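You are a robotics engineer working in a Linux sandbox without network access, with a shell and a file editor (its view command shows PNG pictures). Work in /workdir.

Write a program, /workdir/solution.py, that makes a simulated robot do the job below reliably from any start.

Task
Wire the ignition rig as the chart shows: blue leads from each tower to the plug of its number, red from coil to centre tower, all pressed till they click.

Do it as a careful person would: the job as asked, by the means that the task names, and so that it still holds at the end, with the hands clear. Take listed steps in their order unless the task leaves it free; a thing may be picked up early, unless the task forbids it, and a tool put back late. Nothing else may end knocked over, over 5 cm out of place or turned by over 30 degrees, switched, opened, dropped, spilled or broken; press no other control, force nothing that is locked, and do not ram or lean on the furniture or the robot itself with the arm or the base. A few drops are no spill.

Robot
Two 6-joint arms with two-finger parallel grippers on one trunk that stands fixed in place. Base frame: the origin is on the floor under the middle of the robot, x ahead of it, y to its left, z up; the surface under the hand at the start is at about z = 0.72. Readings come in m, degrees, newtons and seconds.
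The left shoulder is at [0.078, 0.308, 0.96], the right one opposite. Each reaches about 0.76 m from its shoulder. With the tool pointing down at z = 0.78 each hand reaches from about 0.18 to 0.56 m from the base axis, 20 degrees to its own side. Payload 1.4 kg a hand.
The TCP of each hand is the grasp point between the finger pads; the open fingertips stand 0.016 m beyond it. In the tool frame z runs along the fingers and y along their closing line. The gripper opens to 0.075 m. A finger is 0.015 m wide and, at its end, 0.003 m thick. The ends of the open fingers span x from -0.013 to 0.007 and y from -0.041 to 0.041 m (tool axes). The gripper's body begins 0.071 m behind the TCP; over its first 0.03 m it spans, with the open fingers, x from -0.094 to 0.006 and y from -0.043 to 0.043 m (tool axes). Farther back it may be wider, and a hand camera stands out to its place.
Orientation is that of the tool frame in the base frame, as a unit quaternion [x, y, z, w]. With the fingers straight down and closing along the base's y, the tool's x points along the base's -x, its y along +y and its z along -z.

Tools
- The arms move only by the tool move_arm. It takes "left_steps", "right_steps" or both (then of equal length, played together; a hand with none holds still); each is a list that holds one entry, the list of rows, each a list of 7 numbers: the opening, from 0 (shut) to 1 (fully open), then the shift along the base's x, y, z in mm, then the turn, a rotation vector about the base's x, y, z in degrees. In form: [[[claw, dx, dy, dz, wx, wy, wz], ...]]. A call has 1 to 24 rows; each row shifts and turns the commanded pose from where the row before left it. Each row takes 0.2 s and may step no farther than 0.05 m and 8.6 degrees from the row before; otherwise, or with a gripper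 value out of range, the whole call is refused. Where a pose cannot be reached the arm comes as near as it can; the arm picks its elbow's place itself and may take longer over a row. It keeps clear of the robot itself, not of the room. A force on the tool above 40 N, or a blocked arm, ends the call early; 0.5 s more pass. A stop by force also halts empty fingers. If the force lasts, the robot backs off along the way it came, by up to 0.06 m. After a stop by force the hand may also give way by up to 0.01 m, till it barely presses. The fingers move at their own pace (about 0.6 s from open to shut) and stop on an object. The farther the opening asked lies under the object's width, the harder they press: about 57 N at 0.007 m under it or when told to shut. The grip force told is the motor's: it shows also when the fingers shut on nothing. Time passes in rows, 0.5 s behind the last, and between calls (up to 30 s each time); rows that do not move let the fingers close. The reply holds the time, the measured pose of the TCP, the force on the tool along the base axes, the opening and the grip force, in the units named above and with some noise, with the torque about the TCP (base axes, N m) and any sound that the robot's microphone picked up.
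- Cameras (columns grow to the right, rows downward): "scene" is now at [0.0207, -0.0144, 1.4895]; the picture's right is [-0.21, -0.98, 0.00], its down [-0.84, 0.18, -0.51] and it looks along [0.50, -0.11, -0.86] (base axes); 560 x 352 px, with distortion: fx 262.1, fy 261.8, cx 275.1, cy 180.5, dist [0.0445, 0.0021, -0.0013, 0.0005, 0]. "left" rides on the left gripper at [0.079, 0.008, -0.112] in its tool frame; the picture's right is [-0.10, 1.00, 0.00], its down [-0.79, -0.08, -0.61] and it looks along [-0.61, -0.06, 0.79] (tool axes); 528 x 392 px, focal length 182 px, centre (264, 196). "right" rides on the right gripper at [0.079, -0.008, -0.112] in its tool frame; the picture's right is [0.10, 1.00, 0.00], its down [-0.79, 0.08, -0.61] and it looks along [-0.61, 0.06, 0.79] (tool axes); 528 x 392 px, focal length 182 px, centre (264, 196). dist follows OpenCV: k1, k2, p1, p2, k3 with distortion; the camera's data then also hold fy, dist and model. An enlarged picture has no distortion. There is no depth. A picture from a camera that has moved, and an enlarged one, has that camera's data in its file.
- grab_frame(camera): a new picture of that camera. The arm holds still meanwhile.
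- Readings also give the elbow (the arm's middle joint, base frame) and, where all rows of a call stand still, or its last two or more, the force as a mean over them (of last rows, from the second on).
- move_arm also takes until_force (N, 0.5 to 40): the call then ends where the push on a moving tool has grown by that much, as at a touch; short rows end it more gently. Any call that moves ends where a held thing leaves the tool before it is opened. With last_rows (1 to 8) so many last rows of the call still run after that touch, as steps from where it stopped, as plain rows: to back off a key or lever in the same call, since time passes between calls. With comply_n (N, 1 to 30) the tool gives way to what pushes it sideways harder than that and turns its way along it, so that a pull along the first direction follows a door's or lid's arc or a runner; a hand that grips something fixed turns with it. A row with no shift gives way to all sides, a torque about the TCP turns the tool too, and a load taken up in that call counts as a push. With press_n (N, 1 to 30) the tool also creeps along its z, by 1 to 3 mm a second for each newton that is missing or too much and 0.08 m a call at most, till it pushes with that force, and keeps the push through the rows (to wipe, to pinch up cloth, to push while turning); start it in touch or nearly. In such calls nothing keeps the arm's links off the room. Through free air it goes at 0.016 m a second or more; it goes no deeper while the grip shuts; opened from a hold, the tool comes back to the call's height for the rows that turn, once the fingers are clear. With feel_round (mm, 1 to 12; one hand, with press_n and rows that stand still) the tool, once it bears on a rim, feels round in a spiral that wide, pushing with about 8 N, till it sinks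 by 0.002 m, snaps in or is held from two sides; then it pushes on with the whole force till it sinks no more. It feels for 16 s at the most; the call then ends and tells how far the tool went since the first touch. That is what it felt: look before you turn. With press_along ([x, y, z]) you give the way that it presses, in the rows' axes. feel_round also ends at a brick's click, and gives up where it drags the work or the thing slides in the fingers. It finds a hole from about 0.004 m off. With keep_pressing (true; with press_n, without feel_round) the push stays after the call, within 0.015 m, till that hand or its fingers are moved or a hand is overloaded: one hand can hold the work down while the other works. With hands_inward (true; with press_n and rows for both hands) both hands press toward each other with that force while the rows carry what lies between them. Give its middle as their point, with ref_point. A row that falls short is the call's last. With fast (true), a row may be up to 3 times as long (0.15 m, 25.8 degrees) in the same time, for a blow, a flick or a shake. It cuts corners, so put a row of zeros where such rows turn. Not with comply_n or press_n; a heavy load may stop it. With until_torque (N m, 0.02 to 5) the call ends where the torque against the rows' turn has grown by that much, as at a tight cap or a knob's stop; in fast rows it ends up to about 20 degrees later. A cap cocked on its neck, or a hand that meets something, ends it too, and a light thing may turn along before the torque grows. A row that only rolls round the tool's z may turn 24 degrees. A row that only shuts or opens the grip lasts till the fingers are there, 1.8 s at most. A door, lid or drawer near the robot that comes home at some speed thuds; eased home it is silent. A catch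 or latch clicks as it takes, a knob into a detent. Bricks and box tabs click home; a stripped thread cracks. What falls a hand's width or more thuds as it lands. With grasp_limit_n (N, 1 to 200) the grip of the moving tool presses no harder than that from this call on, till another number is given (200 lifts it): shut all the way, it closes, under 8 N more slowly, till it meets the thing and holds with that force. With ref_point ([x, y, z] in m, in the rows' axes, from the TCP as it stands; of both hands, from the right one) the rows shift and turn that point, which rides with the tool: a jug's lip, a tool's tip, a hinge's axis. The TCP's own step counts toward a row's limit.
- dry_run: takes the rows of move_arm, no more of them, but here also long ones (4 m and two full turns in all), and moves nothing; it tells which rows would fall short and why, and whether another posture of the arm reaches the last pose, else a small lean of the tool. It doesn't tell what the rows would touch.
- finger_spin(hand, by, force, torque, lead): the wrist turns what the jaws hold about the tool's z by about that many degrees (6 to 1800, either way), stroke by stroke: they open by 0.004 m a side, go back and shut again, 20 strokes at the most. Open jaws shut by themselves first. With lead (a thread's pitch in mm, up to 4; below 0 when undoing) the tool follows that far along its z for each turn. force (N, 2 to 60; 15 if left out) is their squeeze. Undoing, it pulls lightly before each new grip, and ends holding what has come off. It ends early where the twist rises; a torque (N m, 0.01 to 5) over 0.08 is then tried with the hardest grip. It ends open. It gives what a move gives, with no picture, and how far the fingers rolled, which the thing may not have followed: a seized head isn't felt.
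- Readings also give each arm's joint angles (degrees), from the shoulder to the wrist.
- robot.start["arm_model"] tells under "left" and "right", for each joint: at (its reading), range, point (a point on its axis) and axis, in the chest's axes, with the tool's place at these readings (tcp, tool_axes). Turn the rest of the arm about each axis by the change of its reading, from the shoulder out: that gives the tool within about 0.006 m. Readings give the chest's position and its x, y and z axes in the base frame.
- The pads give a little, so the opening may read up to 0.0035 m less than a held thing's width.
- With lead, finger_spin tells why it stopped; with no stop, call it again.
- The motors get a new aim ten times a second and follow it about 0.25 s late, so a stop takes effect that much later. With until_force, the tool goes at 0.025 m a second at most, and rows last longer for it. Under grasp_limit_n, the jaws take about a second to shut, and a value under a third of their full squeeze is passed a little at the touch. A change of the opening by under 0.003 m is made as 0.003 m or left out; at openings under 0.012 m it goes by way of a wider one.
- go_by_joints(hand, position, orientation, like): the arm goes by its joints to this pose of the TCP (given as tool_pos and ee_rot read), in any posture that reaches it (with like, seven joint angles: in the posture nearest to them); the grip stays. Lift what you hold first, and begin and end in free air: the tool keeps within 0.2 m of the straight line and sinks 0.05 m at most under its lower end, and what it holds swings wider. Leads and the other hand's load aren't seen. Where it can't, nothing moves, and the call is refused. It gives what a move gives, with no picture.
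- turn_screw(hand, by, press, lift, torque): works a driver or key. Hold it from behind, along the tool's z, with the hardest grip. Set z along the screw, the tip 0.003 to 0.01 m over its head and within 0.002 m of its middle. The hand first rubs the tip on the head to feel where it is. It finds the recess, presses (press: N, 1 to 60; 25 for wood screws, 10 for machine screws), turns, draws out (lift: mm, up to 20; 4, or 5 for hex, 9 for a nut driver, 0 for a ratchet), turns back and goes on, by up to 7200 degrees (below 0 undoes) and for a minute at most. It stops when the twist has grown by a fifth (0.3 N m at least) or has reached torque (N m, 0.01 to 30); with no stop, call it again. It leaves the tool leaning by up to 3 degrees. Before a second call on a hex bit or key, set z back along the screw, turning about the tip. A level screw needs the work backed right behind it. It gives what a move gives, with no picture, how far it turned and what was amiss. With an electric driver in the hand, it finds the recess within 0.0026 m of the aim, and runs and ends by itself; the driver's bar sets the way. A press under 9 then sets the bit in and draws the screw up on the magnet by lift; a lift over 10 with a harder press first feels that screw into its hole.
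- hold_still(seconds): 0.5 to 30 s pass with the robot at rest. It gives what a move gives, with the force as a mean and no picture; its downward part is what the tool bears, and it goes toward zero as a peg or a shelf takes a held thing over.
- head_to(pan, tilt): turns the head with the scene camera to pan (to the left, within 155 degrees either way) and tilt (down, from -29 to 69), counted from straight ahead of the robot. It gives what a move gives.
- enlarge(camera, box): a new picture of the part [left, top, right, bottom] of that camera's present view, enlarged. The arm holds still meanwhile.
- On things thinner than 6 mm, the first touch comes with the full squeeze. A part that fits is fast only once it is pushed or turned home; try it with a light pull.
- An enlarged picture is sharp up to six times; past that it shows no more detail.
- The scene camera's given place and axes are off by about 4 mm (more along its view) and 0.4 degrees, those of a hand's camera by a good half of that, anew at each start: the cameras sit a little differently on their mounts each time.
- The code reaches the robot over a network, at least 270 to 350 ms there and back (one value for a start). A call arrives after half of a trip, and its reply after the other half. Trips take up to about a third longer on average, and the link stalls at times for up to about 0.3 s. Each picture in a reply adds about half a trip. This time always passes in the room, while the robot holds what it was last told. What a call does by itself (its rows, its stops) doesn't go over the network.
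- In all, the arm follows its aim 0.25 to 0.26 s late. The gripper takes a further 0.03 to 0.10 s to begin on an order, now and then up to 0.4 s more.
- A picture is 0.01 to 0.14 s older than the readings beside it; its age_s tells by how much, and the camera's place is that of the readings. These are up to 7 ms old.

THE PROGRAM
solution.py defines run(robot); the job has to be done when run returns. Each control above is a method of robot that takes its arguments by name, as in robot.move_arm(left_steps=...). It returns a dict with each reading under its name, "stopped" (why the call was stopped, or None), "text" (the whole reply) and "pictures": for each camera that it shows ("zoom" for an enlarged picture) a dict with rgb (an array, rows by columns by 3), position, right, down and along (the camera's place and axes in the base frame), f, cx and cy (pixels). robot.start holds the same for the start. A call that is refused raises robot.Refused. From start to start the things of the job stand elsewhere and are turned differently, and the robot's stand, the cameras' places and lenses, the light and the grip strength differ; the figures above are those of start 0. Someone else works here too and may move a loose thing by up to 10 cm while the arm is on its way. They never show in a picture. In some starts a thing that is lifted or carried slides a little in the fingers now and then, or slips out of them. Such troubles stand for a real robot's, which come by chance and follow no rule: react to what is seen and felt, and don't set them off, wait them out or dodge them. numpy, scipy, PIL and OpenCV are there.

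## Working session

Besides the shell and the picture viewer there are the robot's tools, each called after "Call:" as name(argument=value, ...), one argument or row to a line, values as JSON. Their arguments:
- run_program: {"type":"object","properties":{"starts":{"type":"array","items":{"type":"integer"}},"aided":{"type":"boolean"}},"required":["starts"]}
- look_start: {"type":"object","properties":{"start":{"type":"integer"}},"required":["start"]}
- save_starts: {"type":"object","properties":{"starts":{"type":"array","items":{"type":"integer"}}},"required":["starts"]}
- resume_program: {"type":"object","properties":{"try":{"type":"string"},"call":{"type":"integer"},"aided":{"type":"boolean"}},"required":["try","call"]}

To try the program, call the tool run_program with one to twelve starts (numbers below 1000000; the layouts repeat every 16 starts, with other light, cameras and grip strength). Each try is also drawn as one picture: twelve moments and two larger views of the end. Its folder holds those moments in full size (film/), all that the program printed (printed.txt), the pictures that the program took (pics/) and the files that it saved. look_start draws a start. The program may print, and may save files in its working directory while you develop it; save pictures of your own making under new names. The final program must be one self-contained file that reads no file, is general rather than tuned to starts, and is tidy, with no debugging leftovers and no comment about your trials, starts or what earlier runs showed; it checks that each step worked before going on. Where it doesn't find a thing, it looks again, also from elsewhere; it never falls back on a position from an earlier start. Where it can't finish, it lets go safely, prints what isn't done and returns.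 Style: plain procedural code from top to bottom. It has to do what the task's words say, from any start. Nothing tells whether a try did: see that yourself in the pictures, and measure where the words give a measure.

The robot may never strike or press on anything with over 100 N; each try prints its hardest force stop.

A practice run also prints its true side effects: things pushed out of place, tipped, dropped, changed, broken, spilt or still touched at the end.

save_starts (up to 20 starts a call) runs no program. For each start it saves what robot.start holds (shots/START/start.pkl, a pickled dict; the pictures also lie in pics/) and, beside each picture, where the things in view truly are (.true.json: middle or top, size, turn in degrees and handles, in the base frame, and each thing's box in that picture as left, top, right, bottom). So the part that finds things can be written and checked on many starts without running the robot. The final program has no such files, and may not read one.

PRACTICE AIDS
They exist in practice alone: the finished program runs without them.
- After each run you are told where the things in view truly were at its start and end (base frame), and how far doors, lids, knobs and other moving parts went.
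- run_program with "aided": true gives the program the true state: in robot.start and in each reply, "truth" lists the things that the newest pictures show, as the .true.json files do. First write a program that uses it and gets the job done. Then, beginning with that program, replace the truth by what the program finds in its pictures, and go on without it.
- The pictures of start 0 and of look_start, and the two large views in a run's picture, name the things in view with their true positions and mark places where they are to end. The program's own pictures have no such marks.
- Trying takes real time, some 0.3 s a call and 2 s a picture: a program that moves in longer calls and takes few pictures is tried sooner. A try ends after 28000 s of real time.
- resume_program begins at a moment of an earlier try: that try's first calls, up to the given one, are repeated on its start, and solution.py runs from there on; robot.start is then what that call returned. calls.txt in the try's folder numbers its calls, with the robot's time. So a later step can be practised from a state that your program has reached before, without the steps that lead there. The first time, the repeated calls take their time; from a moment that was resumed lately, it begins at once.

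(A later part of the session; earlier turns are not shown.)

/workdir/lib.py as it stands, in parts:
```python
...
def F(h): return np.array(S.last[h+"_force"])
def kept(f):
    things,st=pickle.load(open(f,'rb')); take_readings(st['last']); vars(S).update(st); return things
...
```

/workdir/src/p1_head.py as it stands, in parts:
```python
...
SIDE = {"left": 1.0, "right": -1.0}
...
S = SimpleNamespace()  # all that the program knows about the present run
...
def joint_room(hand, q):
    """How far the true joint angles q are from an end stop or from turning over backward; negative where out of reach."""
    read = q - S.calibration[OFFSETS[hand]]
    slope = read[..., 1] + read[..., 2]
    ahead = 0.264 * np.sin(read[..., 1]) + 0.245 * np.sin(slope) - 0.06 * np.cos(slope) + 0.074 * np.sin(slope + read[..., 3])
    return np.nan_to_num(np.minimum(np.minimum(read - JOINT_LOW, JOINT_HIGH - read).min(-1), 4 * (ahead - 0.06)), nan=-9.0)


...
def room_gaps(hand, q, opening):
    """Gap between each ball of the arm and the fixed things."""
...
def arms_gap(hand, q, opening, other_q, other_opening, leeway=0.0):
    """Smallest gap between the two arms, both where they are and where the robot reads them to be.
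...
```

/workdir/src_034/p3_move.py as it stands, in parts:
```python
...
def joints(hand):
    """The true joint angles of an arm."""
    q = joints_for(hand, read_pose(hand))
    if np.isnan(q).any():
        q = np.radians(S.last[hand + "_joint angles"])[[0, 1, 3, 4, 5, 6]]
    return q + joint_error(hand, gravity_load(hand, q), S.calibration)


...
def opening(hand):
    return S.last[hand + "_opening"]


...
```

View /workdir/v/a.png

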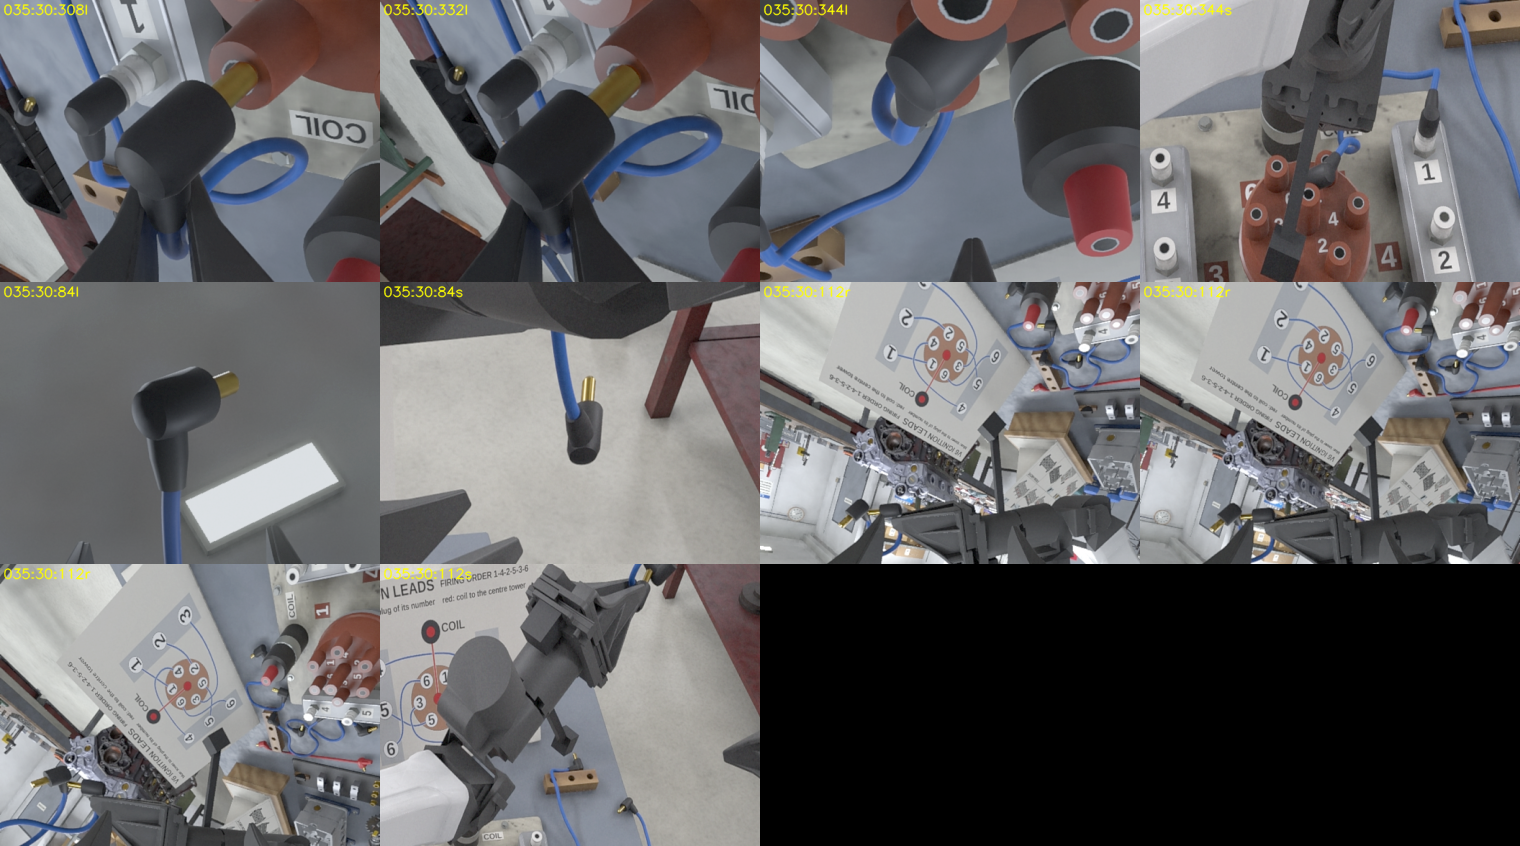

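```bash
cd /workdir && cat > t81.py <<'EOF'
import re,glob
rows=[]
for f in sorted(glob.glob('runs/03[235]_start*/log.txt')):
    L=open(f).read().split('\n')
    for i,l in enumerate(L):
        if 'ENTER True' in l:
            m=re.search(r'land u (\S+) v (\S+) z (\S+) (\S+) brass (\S+)',L[i-1])
            if not m: continue
            res='?'
            for k in L[i+1:i+90]:
                if 'snap' in k: res='ok'; break
                if 'pull' in k or 'gone' in k or 'failed' in k: res='BAD'; break
            e=[k for k in L[i:i+12] if 'eased' in k]
            rows.append((res,*map(float,m.groups()),f[5:-8],l.split()[0],re.sub(r'\s+',' ',e[0].split('eased')[1])[:28] if e else ''))
print(len(rows))
for r in sorted(rows,key=lambda r:-r[5]):
    if r[5]>=0.3 or r[0]=='BAD': print(*r)
EOF
python3 t81.py; cat > t82.py <<'EOF'
from lib import *
for f in sys.argv[1:]:
    kept(glob.glob('runs/%s_start%s/keep_%04d_blocked.pkl'%(f.split(':')[0],f.split(':')[1],int(f.split(':')[2])))[0])
    q={h:joints(h) for h in SIDE}
    print(f,'arms',arms_gap('left',q['left'],opening('left'),q['right'],opening('right')),{h:(np.degrees(q[h]).round(),room_gaps(h,q[h],opening(h)).min().round(3),room_gaps(h,q[h],opening(h)).argmin(),joint_room(h,q[h]).round(2),F(h)) for h in SIDE})
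    print(np.degrees(S.trail[0][::len(S.trail[0])//6]).round()[:,0])
EOF
python3 t82.py 035:30:103
```

```text
187
ok -2.0 1.0 -3.8 0.49 1.0 033_start4 [629  False [ -1.4 -1.5 -14.6] [-
ok -3.8 0.9 -3.3 0.47 1.0 033_start9 [644  False [ -4.9 -2.8 -13.5] [ 
BAD -2.5 1.7 -2.0 0.39 1.0 035_start29 [427  False [-7.8 5.6 -5.2] [-10.
BAD -3.7 0.7 -3.2 0.46 1.0 035_start30 [308  False [ 3.4 -7.1 -12.4] [0.
BAD -4.0 -1.5 -2.1 0.41 0.9 033_start4 [454  False [-0.3 -3.5 -5.6] [-11
BAD -4.7 0.1 -0.2 0.46 0.5 035_start16 [388  False [-2.7 -0.3 -4. ] [-1.
ok -3.5 1.1 -4.2 0.52 0.5 035_start17 [231  False [ 1.2 -1.4 -12.6] [-6
BAD -4.1 0.3 -1.7 0.45 0.5 035_start30 [332  False [ 2.1 -5.7 -7.9] [-1.
ok -5.4 -1.7 -2.4 0.32 0.3 033_start9 [158  False [ -0.7 2.6 -12.5] [-1
BAD -11.6 2.6 -5.5 0.15 0.1 033_start12 [1157  False [ 5.4 -2.3 -4.9] [-3.
BAD -10.1 -4.4 -4.3 0.25 0.0 032_start1 [332  False [-4.7 10.6 -3. ] [-7.
BAD -6.0 0.6 -8.0 0.49 0.0 032_start2 [228  False [ 4.7 -1.8 -12.1] [-1
BAD 0.3 0.7 1.1 0.25 0.0 033_start0 [181  False [-0.6 -1.4 0.1] [-4. 
BAD 0.2 -1.7 1.4 0.23 0.0 033_start0 [203  False [-3.8 -5.3 -9.9] [-3.
BAD -3.9 -0.1 -1.7 0.44 0.0 033_start0 [1168  False [-5.2 -1.7 -6.4] [-3.
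BAD -3.6 0.1 -3.1 0.5 0.0 033_start1 [1169  False [ -0.8 0.3 -11.7] [-1
BAD -6.7 -0.8 -2.3 0.4 0.0 033_start1 [1236  False [ 5.8 -2.5 -5.2] [-11
BAD -1.9 -3.9 -1.8 0.12 0.0 033_start12 [748  False [ 3.2 -1.6 -1.4] [ 5.
BAD -4.5 -5.1 -4.9 0.25 0.0 033_start2 [464  False [-5.4 -1.9 -2.6] [1. 
BAD -2.9 -0.3 -3.9 0.39 0.0 033_start2 [737  False [-5. -3.2 -5.9] [ 2. 
BAD -3.1 -1.0 -5.3 0.39 0.0 033_start3 [390  False [13.3 -5.1 -4.6] [-22
BAD -3.9 -0.0 -3.5 0.35 0.0 033_start5 [990  False [ 0.2 1.9 -9.3] [ 2. 
BAD -5.4 -0.0 -4.6 0.3 0.0 035_start16 [207  False [ 2.1 -1.5 -12.7] [ 2
035:30:103 arms 0.10342425574986047 {'left': (array([ 54.,   5.,  65.,  41.,  75., -89.]), np.float64(0.115), np.int64(48), np.float64(0.47), array([  7.7, -12. ,   4.2])), 'right': (array([ -1.,  -0.,  56.,  76.,  60., -34.]), np.float64(0.116), np.int64(48), np.float64(0.22), array([-1.3,  6.1,  4.8]))}
[[ 53.  44.  77. -64.  84.  11.]
 [ 54.  27.  88. -44.  85.  -7.]
 [ 54.  16.  89. -23.  85. -25.]
 [ 55.   9.  86.  -3.  86. -42.]
 [ 55.   5.  80.  18.  87. -60.]
 [ 55.   3.  71.  38.  87. -78.]]
```

```bash
cd /workdir && ls && wc -l src/*.py && cp -r src src_035
```

```text
ba0.py
ba1.pkl
ba1.py
ba2.pkl
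ba2.py
ba3.py
ba4.py
chk.py
col0.py
dev.py
ed.py
ed32.py
ed32b.py
ed33.py
ed34.py
ed35.py
ed36.py
ed37.py
ed38.py
ed39.py
ed40.py
edit1.py
edit2.py
lg.sh
lg2.sh
lg3.sh
lib.py
mk.sh
mont.py
ortho.py
pics
rig0.npy
runs
shots
solution.py
solution_033.py
src
src_020
src_023
src_026
src_029
src_030
src_031
src_032
src_033
src_034
start0
t1.py
t10.py
t11.py
t12.py
t13.py
t14.py
t15.py
t16.py
t17.py
t18.py
t19.py
t2.py
t20.py
t21.py
t22.py
t23.py
t24.py
t25.py
t26.py
t27.py
t28.py
t29.py
t3.py
t30.py
t31.py
t32.py
t33.py
t34.py
t35.py
t36.py
t37.py
t38.py
t39.py
t4.py
t40.py
t41.py
t42.py
t43.py
t44.py
t45.py
t46.py
t47.py
t48.py
t49.py
t49_0136.pkl
t49_2457.pkl
t49a.txt
t49b.txt
t5.py
t50.py
t51.py
t52.py
t53.py
t54.py
t55.py
t56.py
t57.py
t58.py
t59.py
t6.pkl
t6.py
t60.py
t61.py
t62.py
t63.py
t64.py
t65.py
t65a.txt
t65b.txt
t66.py
t67.py
t68.py
t69.py
t7.py
t70.py
t71.py
t72.py
t73.py
t74.py
t75.py
t76.py
t77.py
t78.py
t79.py
t8.py
t80.py
t81.py
t82.py
t9.py
tip0.py
tm.py
v
    80 src/base.py
    66 src/dev_tail.py
    15 src/e1.py
    19 src/e10.py
    33 src/e11.py
    11 src/e12.py
    21 src/e13.py
     2 src/e14.py
    28 src/e15.py
    22 src/e16.py
    82 src/e17.py
    18 src/e18.py
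     7 src/e19.py
    31 src/e2.py
    22 src/e3.py
    35 src/e4.py
    33 src/e5.py
    15 src/e6.py
    22 src/e7.py
    51 src/e8.py
    39 src/e9.py
   287 src/p1_head.py
   298 src/p2_cam.py
   263 src/p3_move.py
   219 src/p4_see.py
   229 src/p5_trace.py
   158 src/p6_pick.py
   148 src/p7_plan.py
   412 src/p8_air.py
   352 src/p9_seat.py
   132 src/p9_swing.py
   197 src/p9_wire.py
  3347 total
```

```bash
cd /workdir && cat src/p9_seat.py
```

```text
# ---------------------------------------------------------------- pressing the boots in

PIN_LENGTH = PIN_TIP[2] - BARREL_BASE
HOVER = 0.022


def winding(T, toward):
    """By what angle a cable from the fingers toward a point misses the hand's body and the boot that they hold."""
    way = unit(((toward - T[..., :3, 3])[..., None, :] @ T[..., :3, :3])[..., 0, :])
    angles = np.radians(np.arange(50, 226, 12))
    return np.arccos((way[..., :1] * np.sin(angles) + way[..., 2:] * np.cos(angles)).max(-1).clip(-1, 1))


def cable_gaps(tools, boots):
    """What the cable between two boots has to spare: in its length, and in keeping off the tools that hold them."""
    ends = [carry(B, TAIL_END - [0.03, 0, 0]) for B in boots]
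    gaps = [CABLE_LENGTH - 0.1 - norm(ends[0] - ends[1])]
    for T, end in zip(tools, ends[::-1]):
        gaps.append(0.04 * (winding(T, end) - 0.7))
        gaps.append(0.5 * (sight_gap(*ends, carry(T, HAND_BALLS[:, :3]), HAND_BALLS[:, 3]) - 0.015 - 0.3 * gaps[0]))
    return gaps


def carrying(plan):
    """The gaps that the held boots and their cable need on a way."""
    def gaps(q):
        tools = [forward(hand, q[hand]) for hand in S.held]
        boots = [T @ held for T, held in zip(tools, S.held.values())]
        return ([bench_distance(carry(B, PIN_TIP)) - 0.025 for B in boots]
                + cable_gaps(tools, boots + [S.plugged[name] for name in plan.names if name in S.plugged]))
    return gaps


def strained():
    """Whether the cable pulls hard on the hands that hold its boots."""
    forces = [np.array(S.last[hand + "_force"]) for hand in S.held]
    return norm(forces[0] - forces[1]) > 28 if len(forces) == 2 else any(norm(force) > 18 for force in forces)


def over_socket(hand, name, angle, height):
    """The tool's pose that has the pin's tip at a height over a socket."""
    return shifted(seated(name, angle), (PIN_LENGTH + height) * UP) @ inverse(S.held[hand])


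def waiting_posture(hand, own, busy):
    """Where a hand can wait with its boot while the other works at the pose busy: cost and joint angles."""
    other, count = OTHER[hand], 6000
    shifts = S.random.normal(size=(count, 3)) * [0.08, 0.08, 0.05] + [0, 0.05 * SIDE[hand], 0.07]
    turns = S.random.normal(0, 0.45, (count, 3))
    T = pose(rotation(turns) @ own[:3, :3], own[:3, 3] + shifts)
    q, low = joints_for(hand, T), shifted(busy, -HOVER * UP)
    spare, *clear = cable_gaps([T, low], [T @ S.held[hand], low @ S.held[other]])
    cost = (2 * norm(shifts) + 0.4 * norm(turns) + 60 * np.maximum(0.025 - spare, 0) + 12 * np.maximum(spare - 0.05, 0)
            + 60 * np.maximum(0.012 - np.array(clear), 0).sum(0)
            + 20 * np.maximum(0.12 - np.minimum(joint_room(hand, q), np.nan_to_num(q[:, 2]) - 0.35), 0)
            + 60 * np.maximum(0.05 - bench_distance(carry(T @ S.held[hand], PIN_TIP)), 0))
    index = np.argsort(cost)[:900]
    index = index[cost[index] < 20]
    if not len(index):
        return np.inf, np.full(6, np.nan)
    q, cost = q[index], cost[index]
    gaps = [room_gaps(hand, q, 0.01).min(1), strand_gap(hand, q, 0.01) + 0.015]
    for way in (busy, shifted(busy, -(HOVER + PIN_LENGTH) * UP), backed(shifted(busy, -HOVER * UP), 0.04)):
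        posture = joints_for(other, way)
        if not np.isnan(posture).any():
            gaps.append(arms_gap(hand, q, 0.01, posture, RELEASE_OPENING))
    gap = np.min(gaps, 0)
    cost = cost + 80 * np.maximum(0.04 - gap, 0) + 99 * (gap < 0.01)
    return cost.min(), q[cost.argmin()]


def bear(hand, point, aim, upright, forces):
    """Aim the soft joints so that a point of the tool exerts the forces, one to a row. Gives the new aim."""
    q = joints_for(hand, pose(upright, carry(read_pose(hand), point) - upright @ point))
    goals = forward(hand, q + np.asarray(forces) @ yielding(hand, q, point).T)
    if np.isnan(goals).any():
        return aim
    rows = 1 + int(norm(rotvec(goals[0, :3, :3] @ aim[:3, :3].T)) / 0.05)
    stopped = play({hand: list(between(aim, goals[0], np.arange(1, rows + 1) / rows)) + list(goals[1:])}, aim)
    return read_pose(hand) if stopped else goals[-1]


def pushing(force, rocking=0.0):
    """The forces of a push straight down; a sideways force that goes round once frees a pin that sticks."""
    return np.vstack([np.zeros(3), rocking * heading(np.linspace(0, 2 * np.pi, 7 if rocking else 0)), np.zeros((2, 3))]) - force * UP


def push_to_click(hand, point, aim, forces, limit):
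    """Push harder step by step, till the click or till the force read passes the limit, and ease off. Gives whether it came."""
    clicks, start, upright = S.clicks, carry(read_pose(hand), point), read_pose(hand)[:3, :3]
    for force in forces:
        aim = bear(hand, point, aim, upright, pushing(force, 2.0 * (force > 12)))
        gone = carry(read_pose(hand), point) - start
        say('   push', force, (gone * 1000).round(1), F(hand).round())
        if S.clicks > clicks or S.last["stopped"] or norm(S.last[hand + "_force"]) > limit or norm(gone[:2]) > 0.006 + 0.0004 * force:
            break
    bear(hand, point, aim, upright, pushing(0))
    return S.clicks > clicks


def pull_out(hand, name):
    """Draw the held boot up and clear of a socket, pulling harder while it sticks. Gives whether it came."""
    aim, tip, force = read_pose(hand), carry(S.held[hand], PIN_TIP), 0
    upright, height = aim[:3, :3], (carry(tool(hand), tip) - socket_place(name))[2]
    for _ in range(20):
        before, pops = height, S.pops
        aim = bear(hand, tip, aim, upright, pushing(-force))
        height = (carry(tool(hand), tip) - socket_place(name))[2]
        say('   pull', force, round(1000 * height, 1), F(hand).round(), opening(hand))
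        if height > 0.0008 * force - 0.003 or not holds_boot(hand):
            break
        force = 5 if S.pops > pops or height > before + 0.012 else min(force + 4, 38)
    bear(hand, tip, aim, upright, pushing(0))
    return holds_boot(hand) and height > -0.003 and not glide({hand: shifted(tool(hand), 0.03 * UP)}, 0.05)


def inched(hand, point, shifts):
    """Poses (as read) that shift a point of the tool by shoulder and elbow alone, as the soft wrist sticks in small moves."""
    now = read_pose(hand)
    q = np.tile(np.nan_to_num(joints_for(hand, now)), (len(shifts), 1))
    return forward(hand, reach_for(hand, q, carry(now, point) + shifts, point))


def inch(hand, point, shift):
    return play({hand: inched(hand, point, np.outer(eased(1 + int(norm(shift) / 0.005)), shift))})


def pin_view(hand, hole):
    return look(hand, np.vstack([hole, carry(tool(hand) @ S.held[hand], np.array([PIN_TIP, TAIL_END, BOOT_TOP]))]), 0.017)


def sight_pin(hand, colour, hole, reach):
    """Find the held boot's pin anew, and a socket's hole in the same picture. Gives the hole, or None."""
    view = pin_view(hand, hole)
    shift, share = centre_pin(view, colour, tool(hand) @ S.held[hand])
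    B = shifted(tool(hand) @ S.held[hand], shift * (share > 0.55))
    S.held[hand] = inverse(tool(hand)) @ B
    found, score = find_hole(view, hole, reach, [B])
    keep('pin', view, B, found)
    say('   pin', ((carry(B, PIN_TIP) - found) * 1000).round(1), 'read', ((carry(B, PIN_TIP) - hole) * 1000).round(1), round(score, 2), round(share, 2))
    return found if score > 0.3 else None


def pin_miss(hand, hole):
    """Look at a pin that has been set down. Gives by how much it missed the hole, or None where it has gone in."""
    view, B = pin_view(hand, hole), tool(hand) @ S.held[hand]
    found, score = find_hole(view, hole, 0.007, [B])
    tip = carry(B, PIN_TIP)
    sight, off = unit(tip - view.T[:3, 3]), tip - (found if score > 0.3 else hole)
    miss = off - sight * off[2] / sight[2]
    brass = sample(colours(view)["brass"], project(view, tip + 0.0007 * unit(B[:3, 2] - sight * dot(sight, B[:3, 2]))))
    ahead = unit(sight * [1, 1, 0])
    behind_rim = dot(miss, ahead) < -0.002 and norm(np.cross(miss, ahead)) < 0.002
    keep('pin', view, B, found)
    say('   land u %.1f v %.1f z %.1f' % (1000 * dot(miss, ahead), 1000 * np.cross(ahead, miss)[2], 1000 * off[2]), round(score, 2), 'brass %.1f' % brass, ((tip - hole) * 1000).round(1), F(hand).round())
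    if norm((tip - hole)[:2]) < 0.0065 and ((behind_rim and off[2] < -0.002) or (brass < 0.5 and (behind_rim or score < 0.3))):
        return None
    return miss


def enter(hand, name, colour):
    """Steer the held pin over a socket and set it down, till it goes in. Gives the hole's place and the arm's aim, or None."""
    hole, seen, landings = socket_place(name), False, 0
    bias = 0.001 * unit((camera_now(hand)[:3, 3] - hole) * [1, 1, 0])
    for step in range(20):
        found = sight_pin(hand, colour, hole, 0.006 if seen else 0.012)
        if found is not None:
            hole, seen = found, True
        if landings == 6 or (step >= 2 and not seen) or not holds_boot(hand):
            break
        tip = carry(S.held[hand], PIN_TIP)
        way = hole + bias - carry(tool(hand), tip)
        if seen and way[2] > -0.012 and norm(way[:2]) < 0.0035:
            path = inched(hand, tip, np.vstack([way * [1, 1, 0.3], way * [1, 1, 0.7], way, way - 0.003 * UP]))
            if play({hand: path}):
                break
            upright = path[-1][:3, :3]
            aim = bear(hand, tip, path[-1], upright, np.vstack([np.outer([-2, -4], UP), pushing(min(7 + 1.5 * landings, 11), 1.5)]))
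            miss = pin_miss(hand, hole)
            if miss is None:
                return hole, aim
            bear(hand, tip, aim, upright, pushing(0))
            bias, landings = bias - 0.3 * miss / max(norm(miss) / 0.003, 1), landings + 1
            way = np.maximum(hole - carry(tool(hand), tip), 0) * UP + 0.002 * UP
        if inch(hand, tip, way + 0.007 * UP):
            break
    return None


def shut_empty(hand):
    """Shut the fingers on nothing, drawing farther back as long as they catch something. They stay open otherwise."""
    for _ in range(2):
        if opening(hand) > 0.002:
            set_grip(hand, 0.0)
        if opening(hand) < 0.002:
            return True
        say('   caught', opening(hand))
        let_go(hand, TAKE_OPENING, 0.03)
    return False


def pressing_pose(hand, name, B):
    """The best way to set a corner of the shut fingertips on a boot's top: its cost, the tool's pose and the corner."""
    leans, tilts = (a.ravel() for a in np.meshgrid(np.radians([-30, -15, 0, 15, 30]), np.radians([12, 20, 30])))
    R = seated(name, HEADINGS)[:, None, :3, :3] @ turn(0, leans) @ turn(1, -tilts)
    corners = np.broadcast_to(np.c_[0 * leans + 0.004, 0.0025 * np.sign(leans), 0 * leans + 0.016], R.shape[:-1])
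    T = pose(R, carry(B, BOOT_TOP) - dot(R, corners[..., None, :]))
    q = np.nan_to_num(joints_for(hand, T))
    gap = arms_gap(hand, q, 0.0, joints(OTHER[hand]), opening(OTHER[hand]))
    cost = (pressing_costs(hand, T, corners, 0.0) + 5 * leans ** 2 + 0.5 * norm(q - joints(hand)) + 80 * np.maximum(0.035 - gap, 0)
            + S.random.uniform(0, 0.3, gap.shape))
    return cost.min(), T.reshape(-1, 4, 4)[cost.argmin()], corners.reshape(-1, 3)[cost.argmin()]


def press_home(hand, name, colour, B):
    """Press a boot that stands in its socket home with the shut fingertips.

    Gives whether it clicked, or None where the boot is not there.
    """
    cost, T, corner = pressing_pose(hand, name, B)
    say('press', name, round(cost, 1))
    shut_empty(hand)
    if cost > 50 or not travel({hand: joints_for(hand, shifted(T, 0.035 * UP))}, 0.1) or not shut_empty(hand):
        return False
    glide({hand: shifted(T, 0.015 * UP)}, 0.05)
    clicked = False
    for step in range(8):
        views = boot_views(hand, B, 0.016)
        spread = np.array([0.002 if step else 0.004] * 2 + [0.002, 0.06, 0.06, 0.15])
        found, shares, _ = fit_boot(views, colour, B, spread, spread)
        keep('hand', views, found)
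        if shares.max() < 0.4 and max(find_hole(view, socket_place(name), 0.007)[1] for view in views) > 0.38:
            say('   top gone', shares.round(2))
            clicked = None
            break
        if shares[0] > 0.17:
            sight = found[:3, 3] - views[0].T[:3, 3]
            B = shifted(found, sight * (B[2, 3] - found[2, 3]) / sight[2])
        way = carry(B, BOOT_TOP) - carry(tool(hand), corner)
        say('   top', shares.round(2), (-way * 1000).round(1))
        if way[2] > -0.009 and norm(way[:2]) < 0.002 + 0.0004 * step:
            path = inched(hand, corner, np.outer(eased(4), way - 0.004 * UP))
            clicked = not play({hand: path}) and push_to_click(hand, corner, path[-1], (6, 11, 16, 20, 24, 27, 30, 33, 36), 37)
            break
        if inch(hand, corner, way + max(-way[2] - 0.008, 0.005) * UP):
            break
    glide({hand: shifted(T, 0.035 * UP)}, 0.06)
    return clicked


def insert(hand, name, angle, colour):
    """Put the held boot's pin into a socket and press till it clicks. Gives whether it did."""
    for _ in range(2):
        T, clicks = over_socket(hand, name, angle, HOVER), S.clicks
        if glide({hand: T}, 0.05) or not holds_boot(hand) or strained():
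            return False
        settle(hand, T, carry(S.held[hand], PIN_TIP), 0.005, 2)
        say('   hover', np.degrees(rotvec(tool(hand)[:3, :3] @ T[:3, :3].T)).round(1), F(hand).round(), 'q3 %.0f' % np.degrees(joints(hand)[2]))
        hole, aim = enter(hand, name, colour) or (None, None)
        say('ENTER', aim is not None)
        if aim is not None:
            tip = carry(S.held[hand], PIN_TIP)
            clicked = push_to_click(hand, tip, aim, (11, 15, 19, 22), 28) or S.clicks > clicks
            offset = carry(tool(hand), tip) - hole
            say('   eased', clicked, (offset * 1000).round(1), F(hand).round())
            if clicked or (offset[2] < -0.0065 and norm(offset[:2]) < 0.0075):
                let_go(hand, RELEASE_OPENING, 0.06)
                B = shifted(seated(name, angle), max(PIN_LENGTH + offset[2], 0.003) * UP)
                for _ in range(3):
                    if clicked is False:
                        clicked = press_home(hand, name, colour, B)
                return bool(clicked)
        if not pull_out(hand, name) or not measure_grip(hand, colour, 0.0012) or aim is None:
            break
    return False


def approach(plan, best):
    """Bring one held boot over its socket; the other hand, if it holds one too, waits nearby. Gives the hand and whether it got there."""
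    hover = {hand: over_socket(hand, best.sockets[hand], best.angles[hand], HOVER) for hand in S.held}
    first = {hand: 0.4 * hand_costs(plan, hand)[0, best.index[0], way] for hand, way in zip(SIDE, best.index[1:])}
    for hand in best.anew:
        hover[hand] = shifted(seated(best.sockets[hand], best.angles[hand]), 0.07 * UP) @ GRIPS[grip_costs(plan, hand).argmin()]
    stops = S.stops
    for most_lack in (0.005, 0.007, 0.012, 0.02) if len(S.held) == 2 else (0.02,):
        hand, goals = next(iter(S.held)), {}
        if len(S.held) == 2:
            waits = {hand: waiting_posture(hand, hover[hand], hover[OTHER[hand]]) for hand in SIDE}
            hand = max(SIDE, key=lambda hand: (hand not in best.anew, waits[hand][0] + first[hand]))
            goals[OTHER[hand]] = waits[OTHER[hand]][1]
            first[hand] -= 2
            say('waits', {h: round(w[0], 1) for h, w in waits.items()})
        goals[hand] = joints_for(hand, shifted(hover[hand], 0.015 * UP))
        arrived = travel(goals, 0.12, carrying(plan), most_lack)
        if arrived or S.stops > stops:
            break
    return hand, arrived


def seat_boot(plan):
    """Press in one of the held boots, or let go of one where both are held too awkwardly."""
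    best = best_seating(plan)
    share, angles = best.sockets, best.angles
    if len(best.anew) == 2:
        say('both anew')
        let_go(S.random.choice(best.anew), TAKE_OPENING, STAND_OFF)
        return
    hand, arrived = approach(plan, best)
    name = share[hand]
    say('seat', hand, name, {h: np.degrees(t).round() for h, t in angles.items()}, 'cost %.1f' % best.cost, np.degrees(rotvec(S.held[hand][:3, :3].T)).round())
    if arrived and not strained() and holds_boot(hand) and measure_grip(hand, plan.colour, 0.0012):
        cost = heading_costs(plan)
        if cost[best.index] > cost.min() + 2 or hand in best_seating(plan).anew:
            return
        if insert(hand, name, angles[hand], plan.colour):
            S.plugged[name], plan.regrips = seated(name, angles[hand]), 0
            rest(hand)
            return
    say('seat failed', arrived, strained(), [F(h).round() for h in S.held])
    plan.failed[name] += 3 + 5 * (off_heading(angles[hand]) < 0.4)
    if hand not in S.held:
        rest(hand)
    elif strained() and (not retrace() or strained()):
        let_go(hand, TAKE_OPENING, STAND_OFF)


def unplug(name, colour):
    """Take a seated boot by its tail and draw it out again."""
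    B, pops = S.plugged.pop(name), S.pops
    k = off_heading(tail_heading(B)).argmin()
    costs = {hand: seating_costs(hand, name, GRIPS)[:, k] + S.random.uniform(0, 0.7, len(GRIPS)) for hand in SIDE}
    hand = min(SIDE, key=lambda hand: costs[hand].min())
    grip = GRIPS[costs[hand].argmin()]
    rest(OTHER[hand])
    S.claw[hand] = RELEASE_OPENING
    if travel({hand: joints_for(hand, backed(B @ grip, 0.04))}):
        for distance in (0.025, 0.012, 0.0):
            spread = np.array([0.003, 0.003, 0.002, 0.02, 0.02, 0.15])
            B, shares, _ = fit_boot(boot_views(hand, B, 0.018), colour, B, spread, spread)
            say('   seated', shares.round(2))
            glide({hand: backed(B @ grip, distance)}, 0.04)
            settle(hand, backed(B @ grip, distance), tolerance=0.0015)
        set_grip(hand, 0.0)
        S.held[hand] = inverse(tool(hand)) @ B
        if holds_boot(hand) and pull_out(hand, name):
            S.pops = max(pops, S.pops - 1)
            measure_grip(hand, colour, 0.002)
            return
        let_go(hand, RELEASE_OPENING)
    S.plugged[name] = seated(name, tail_heading(B))
```

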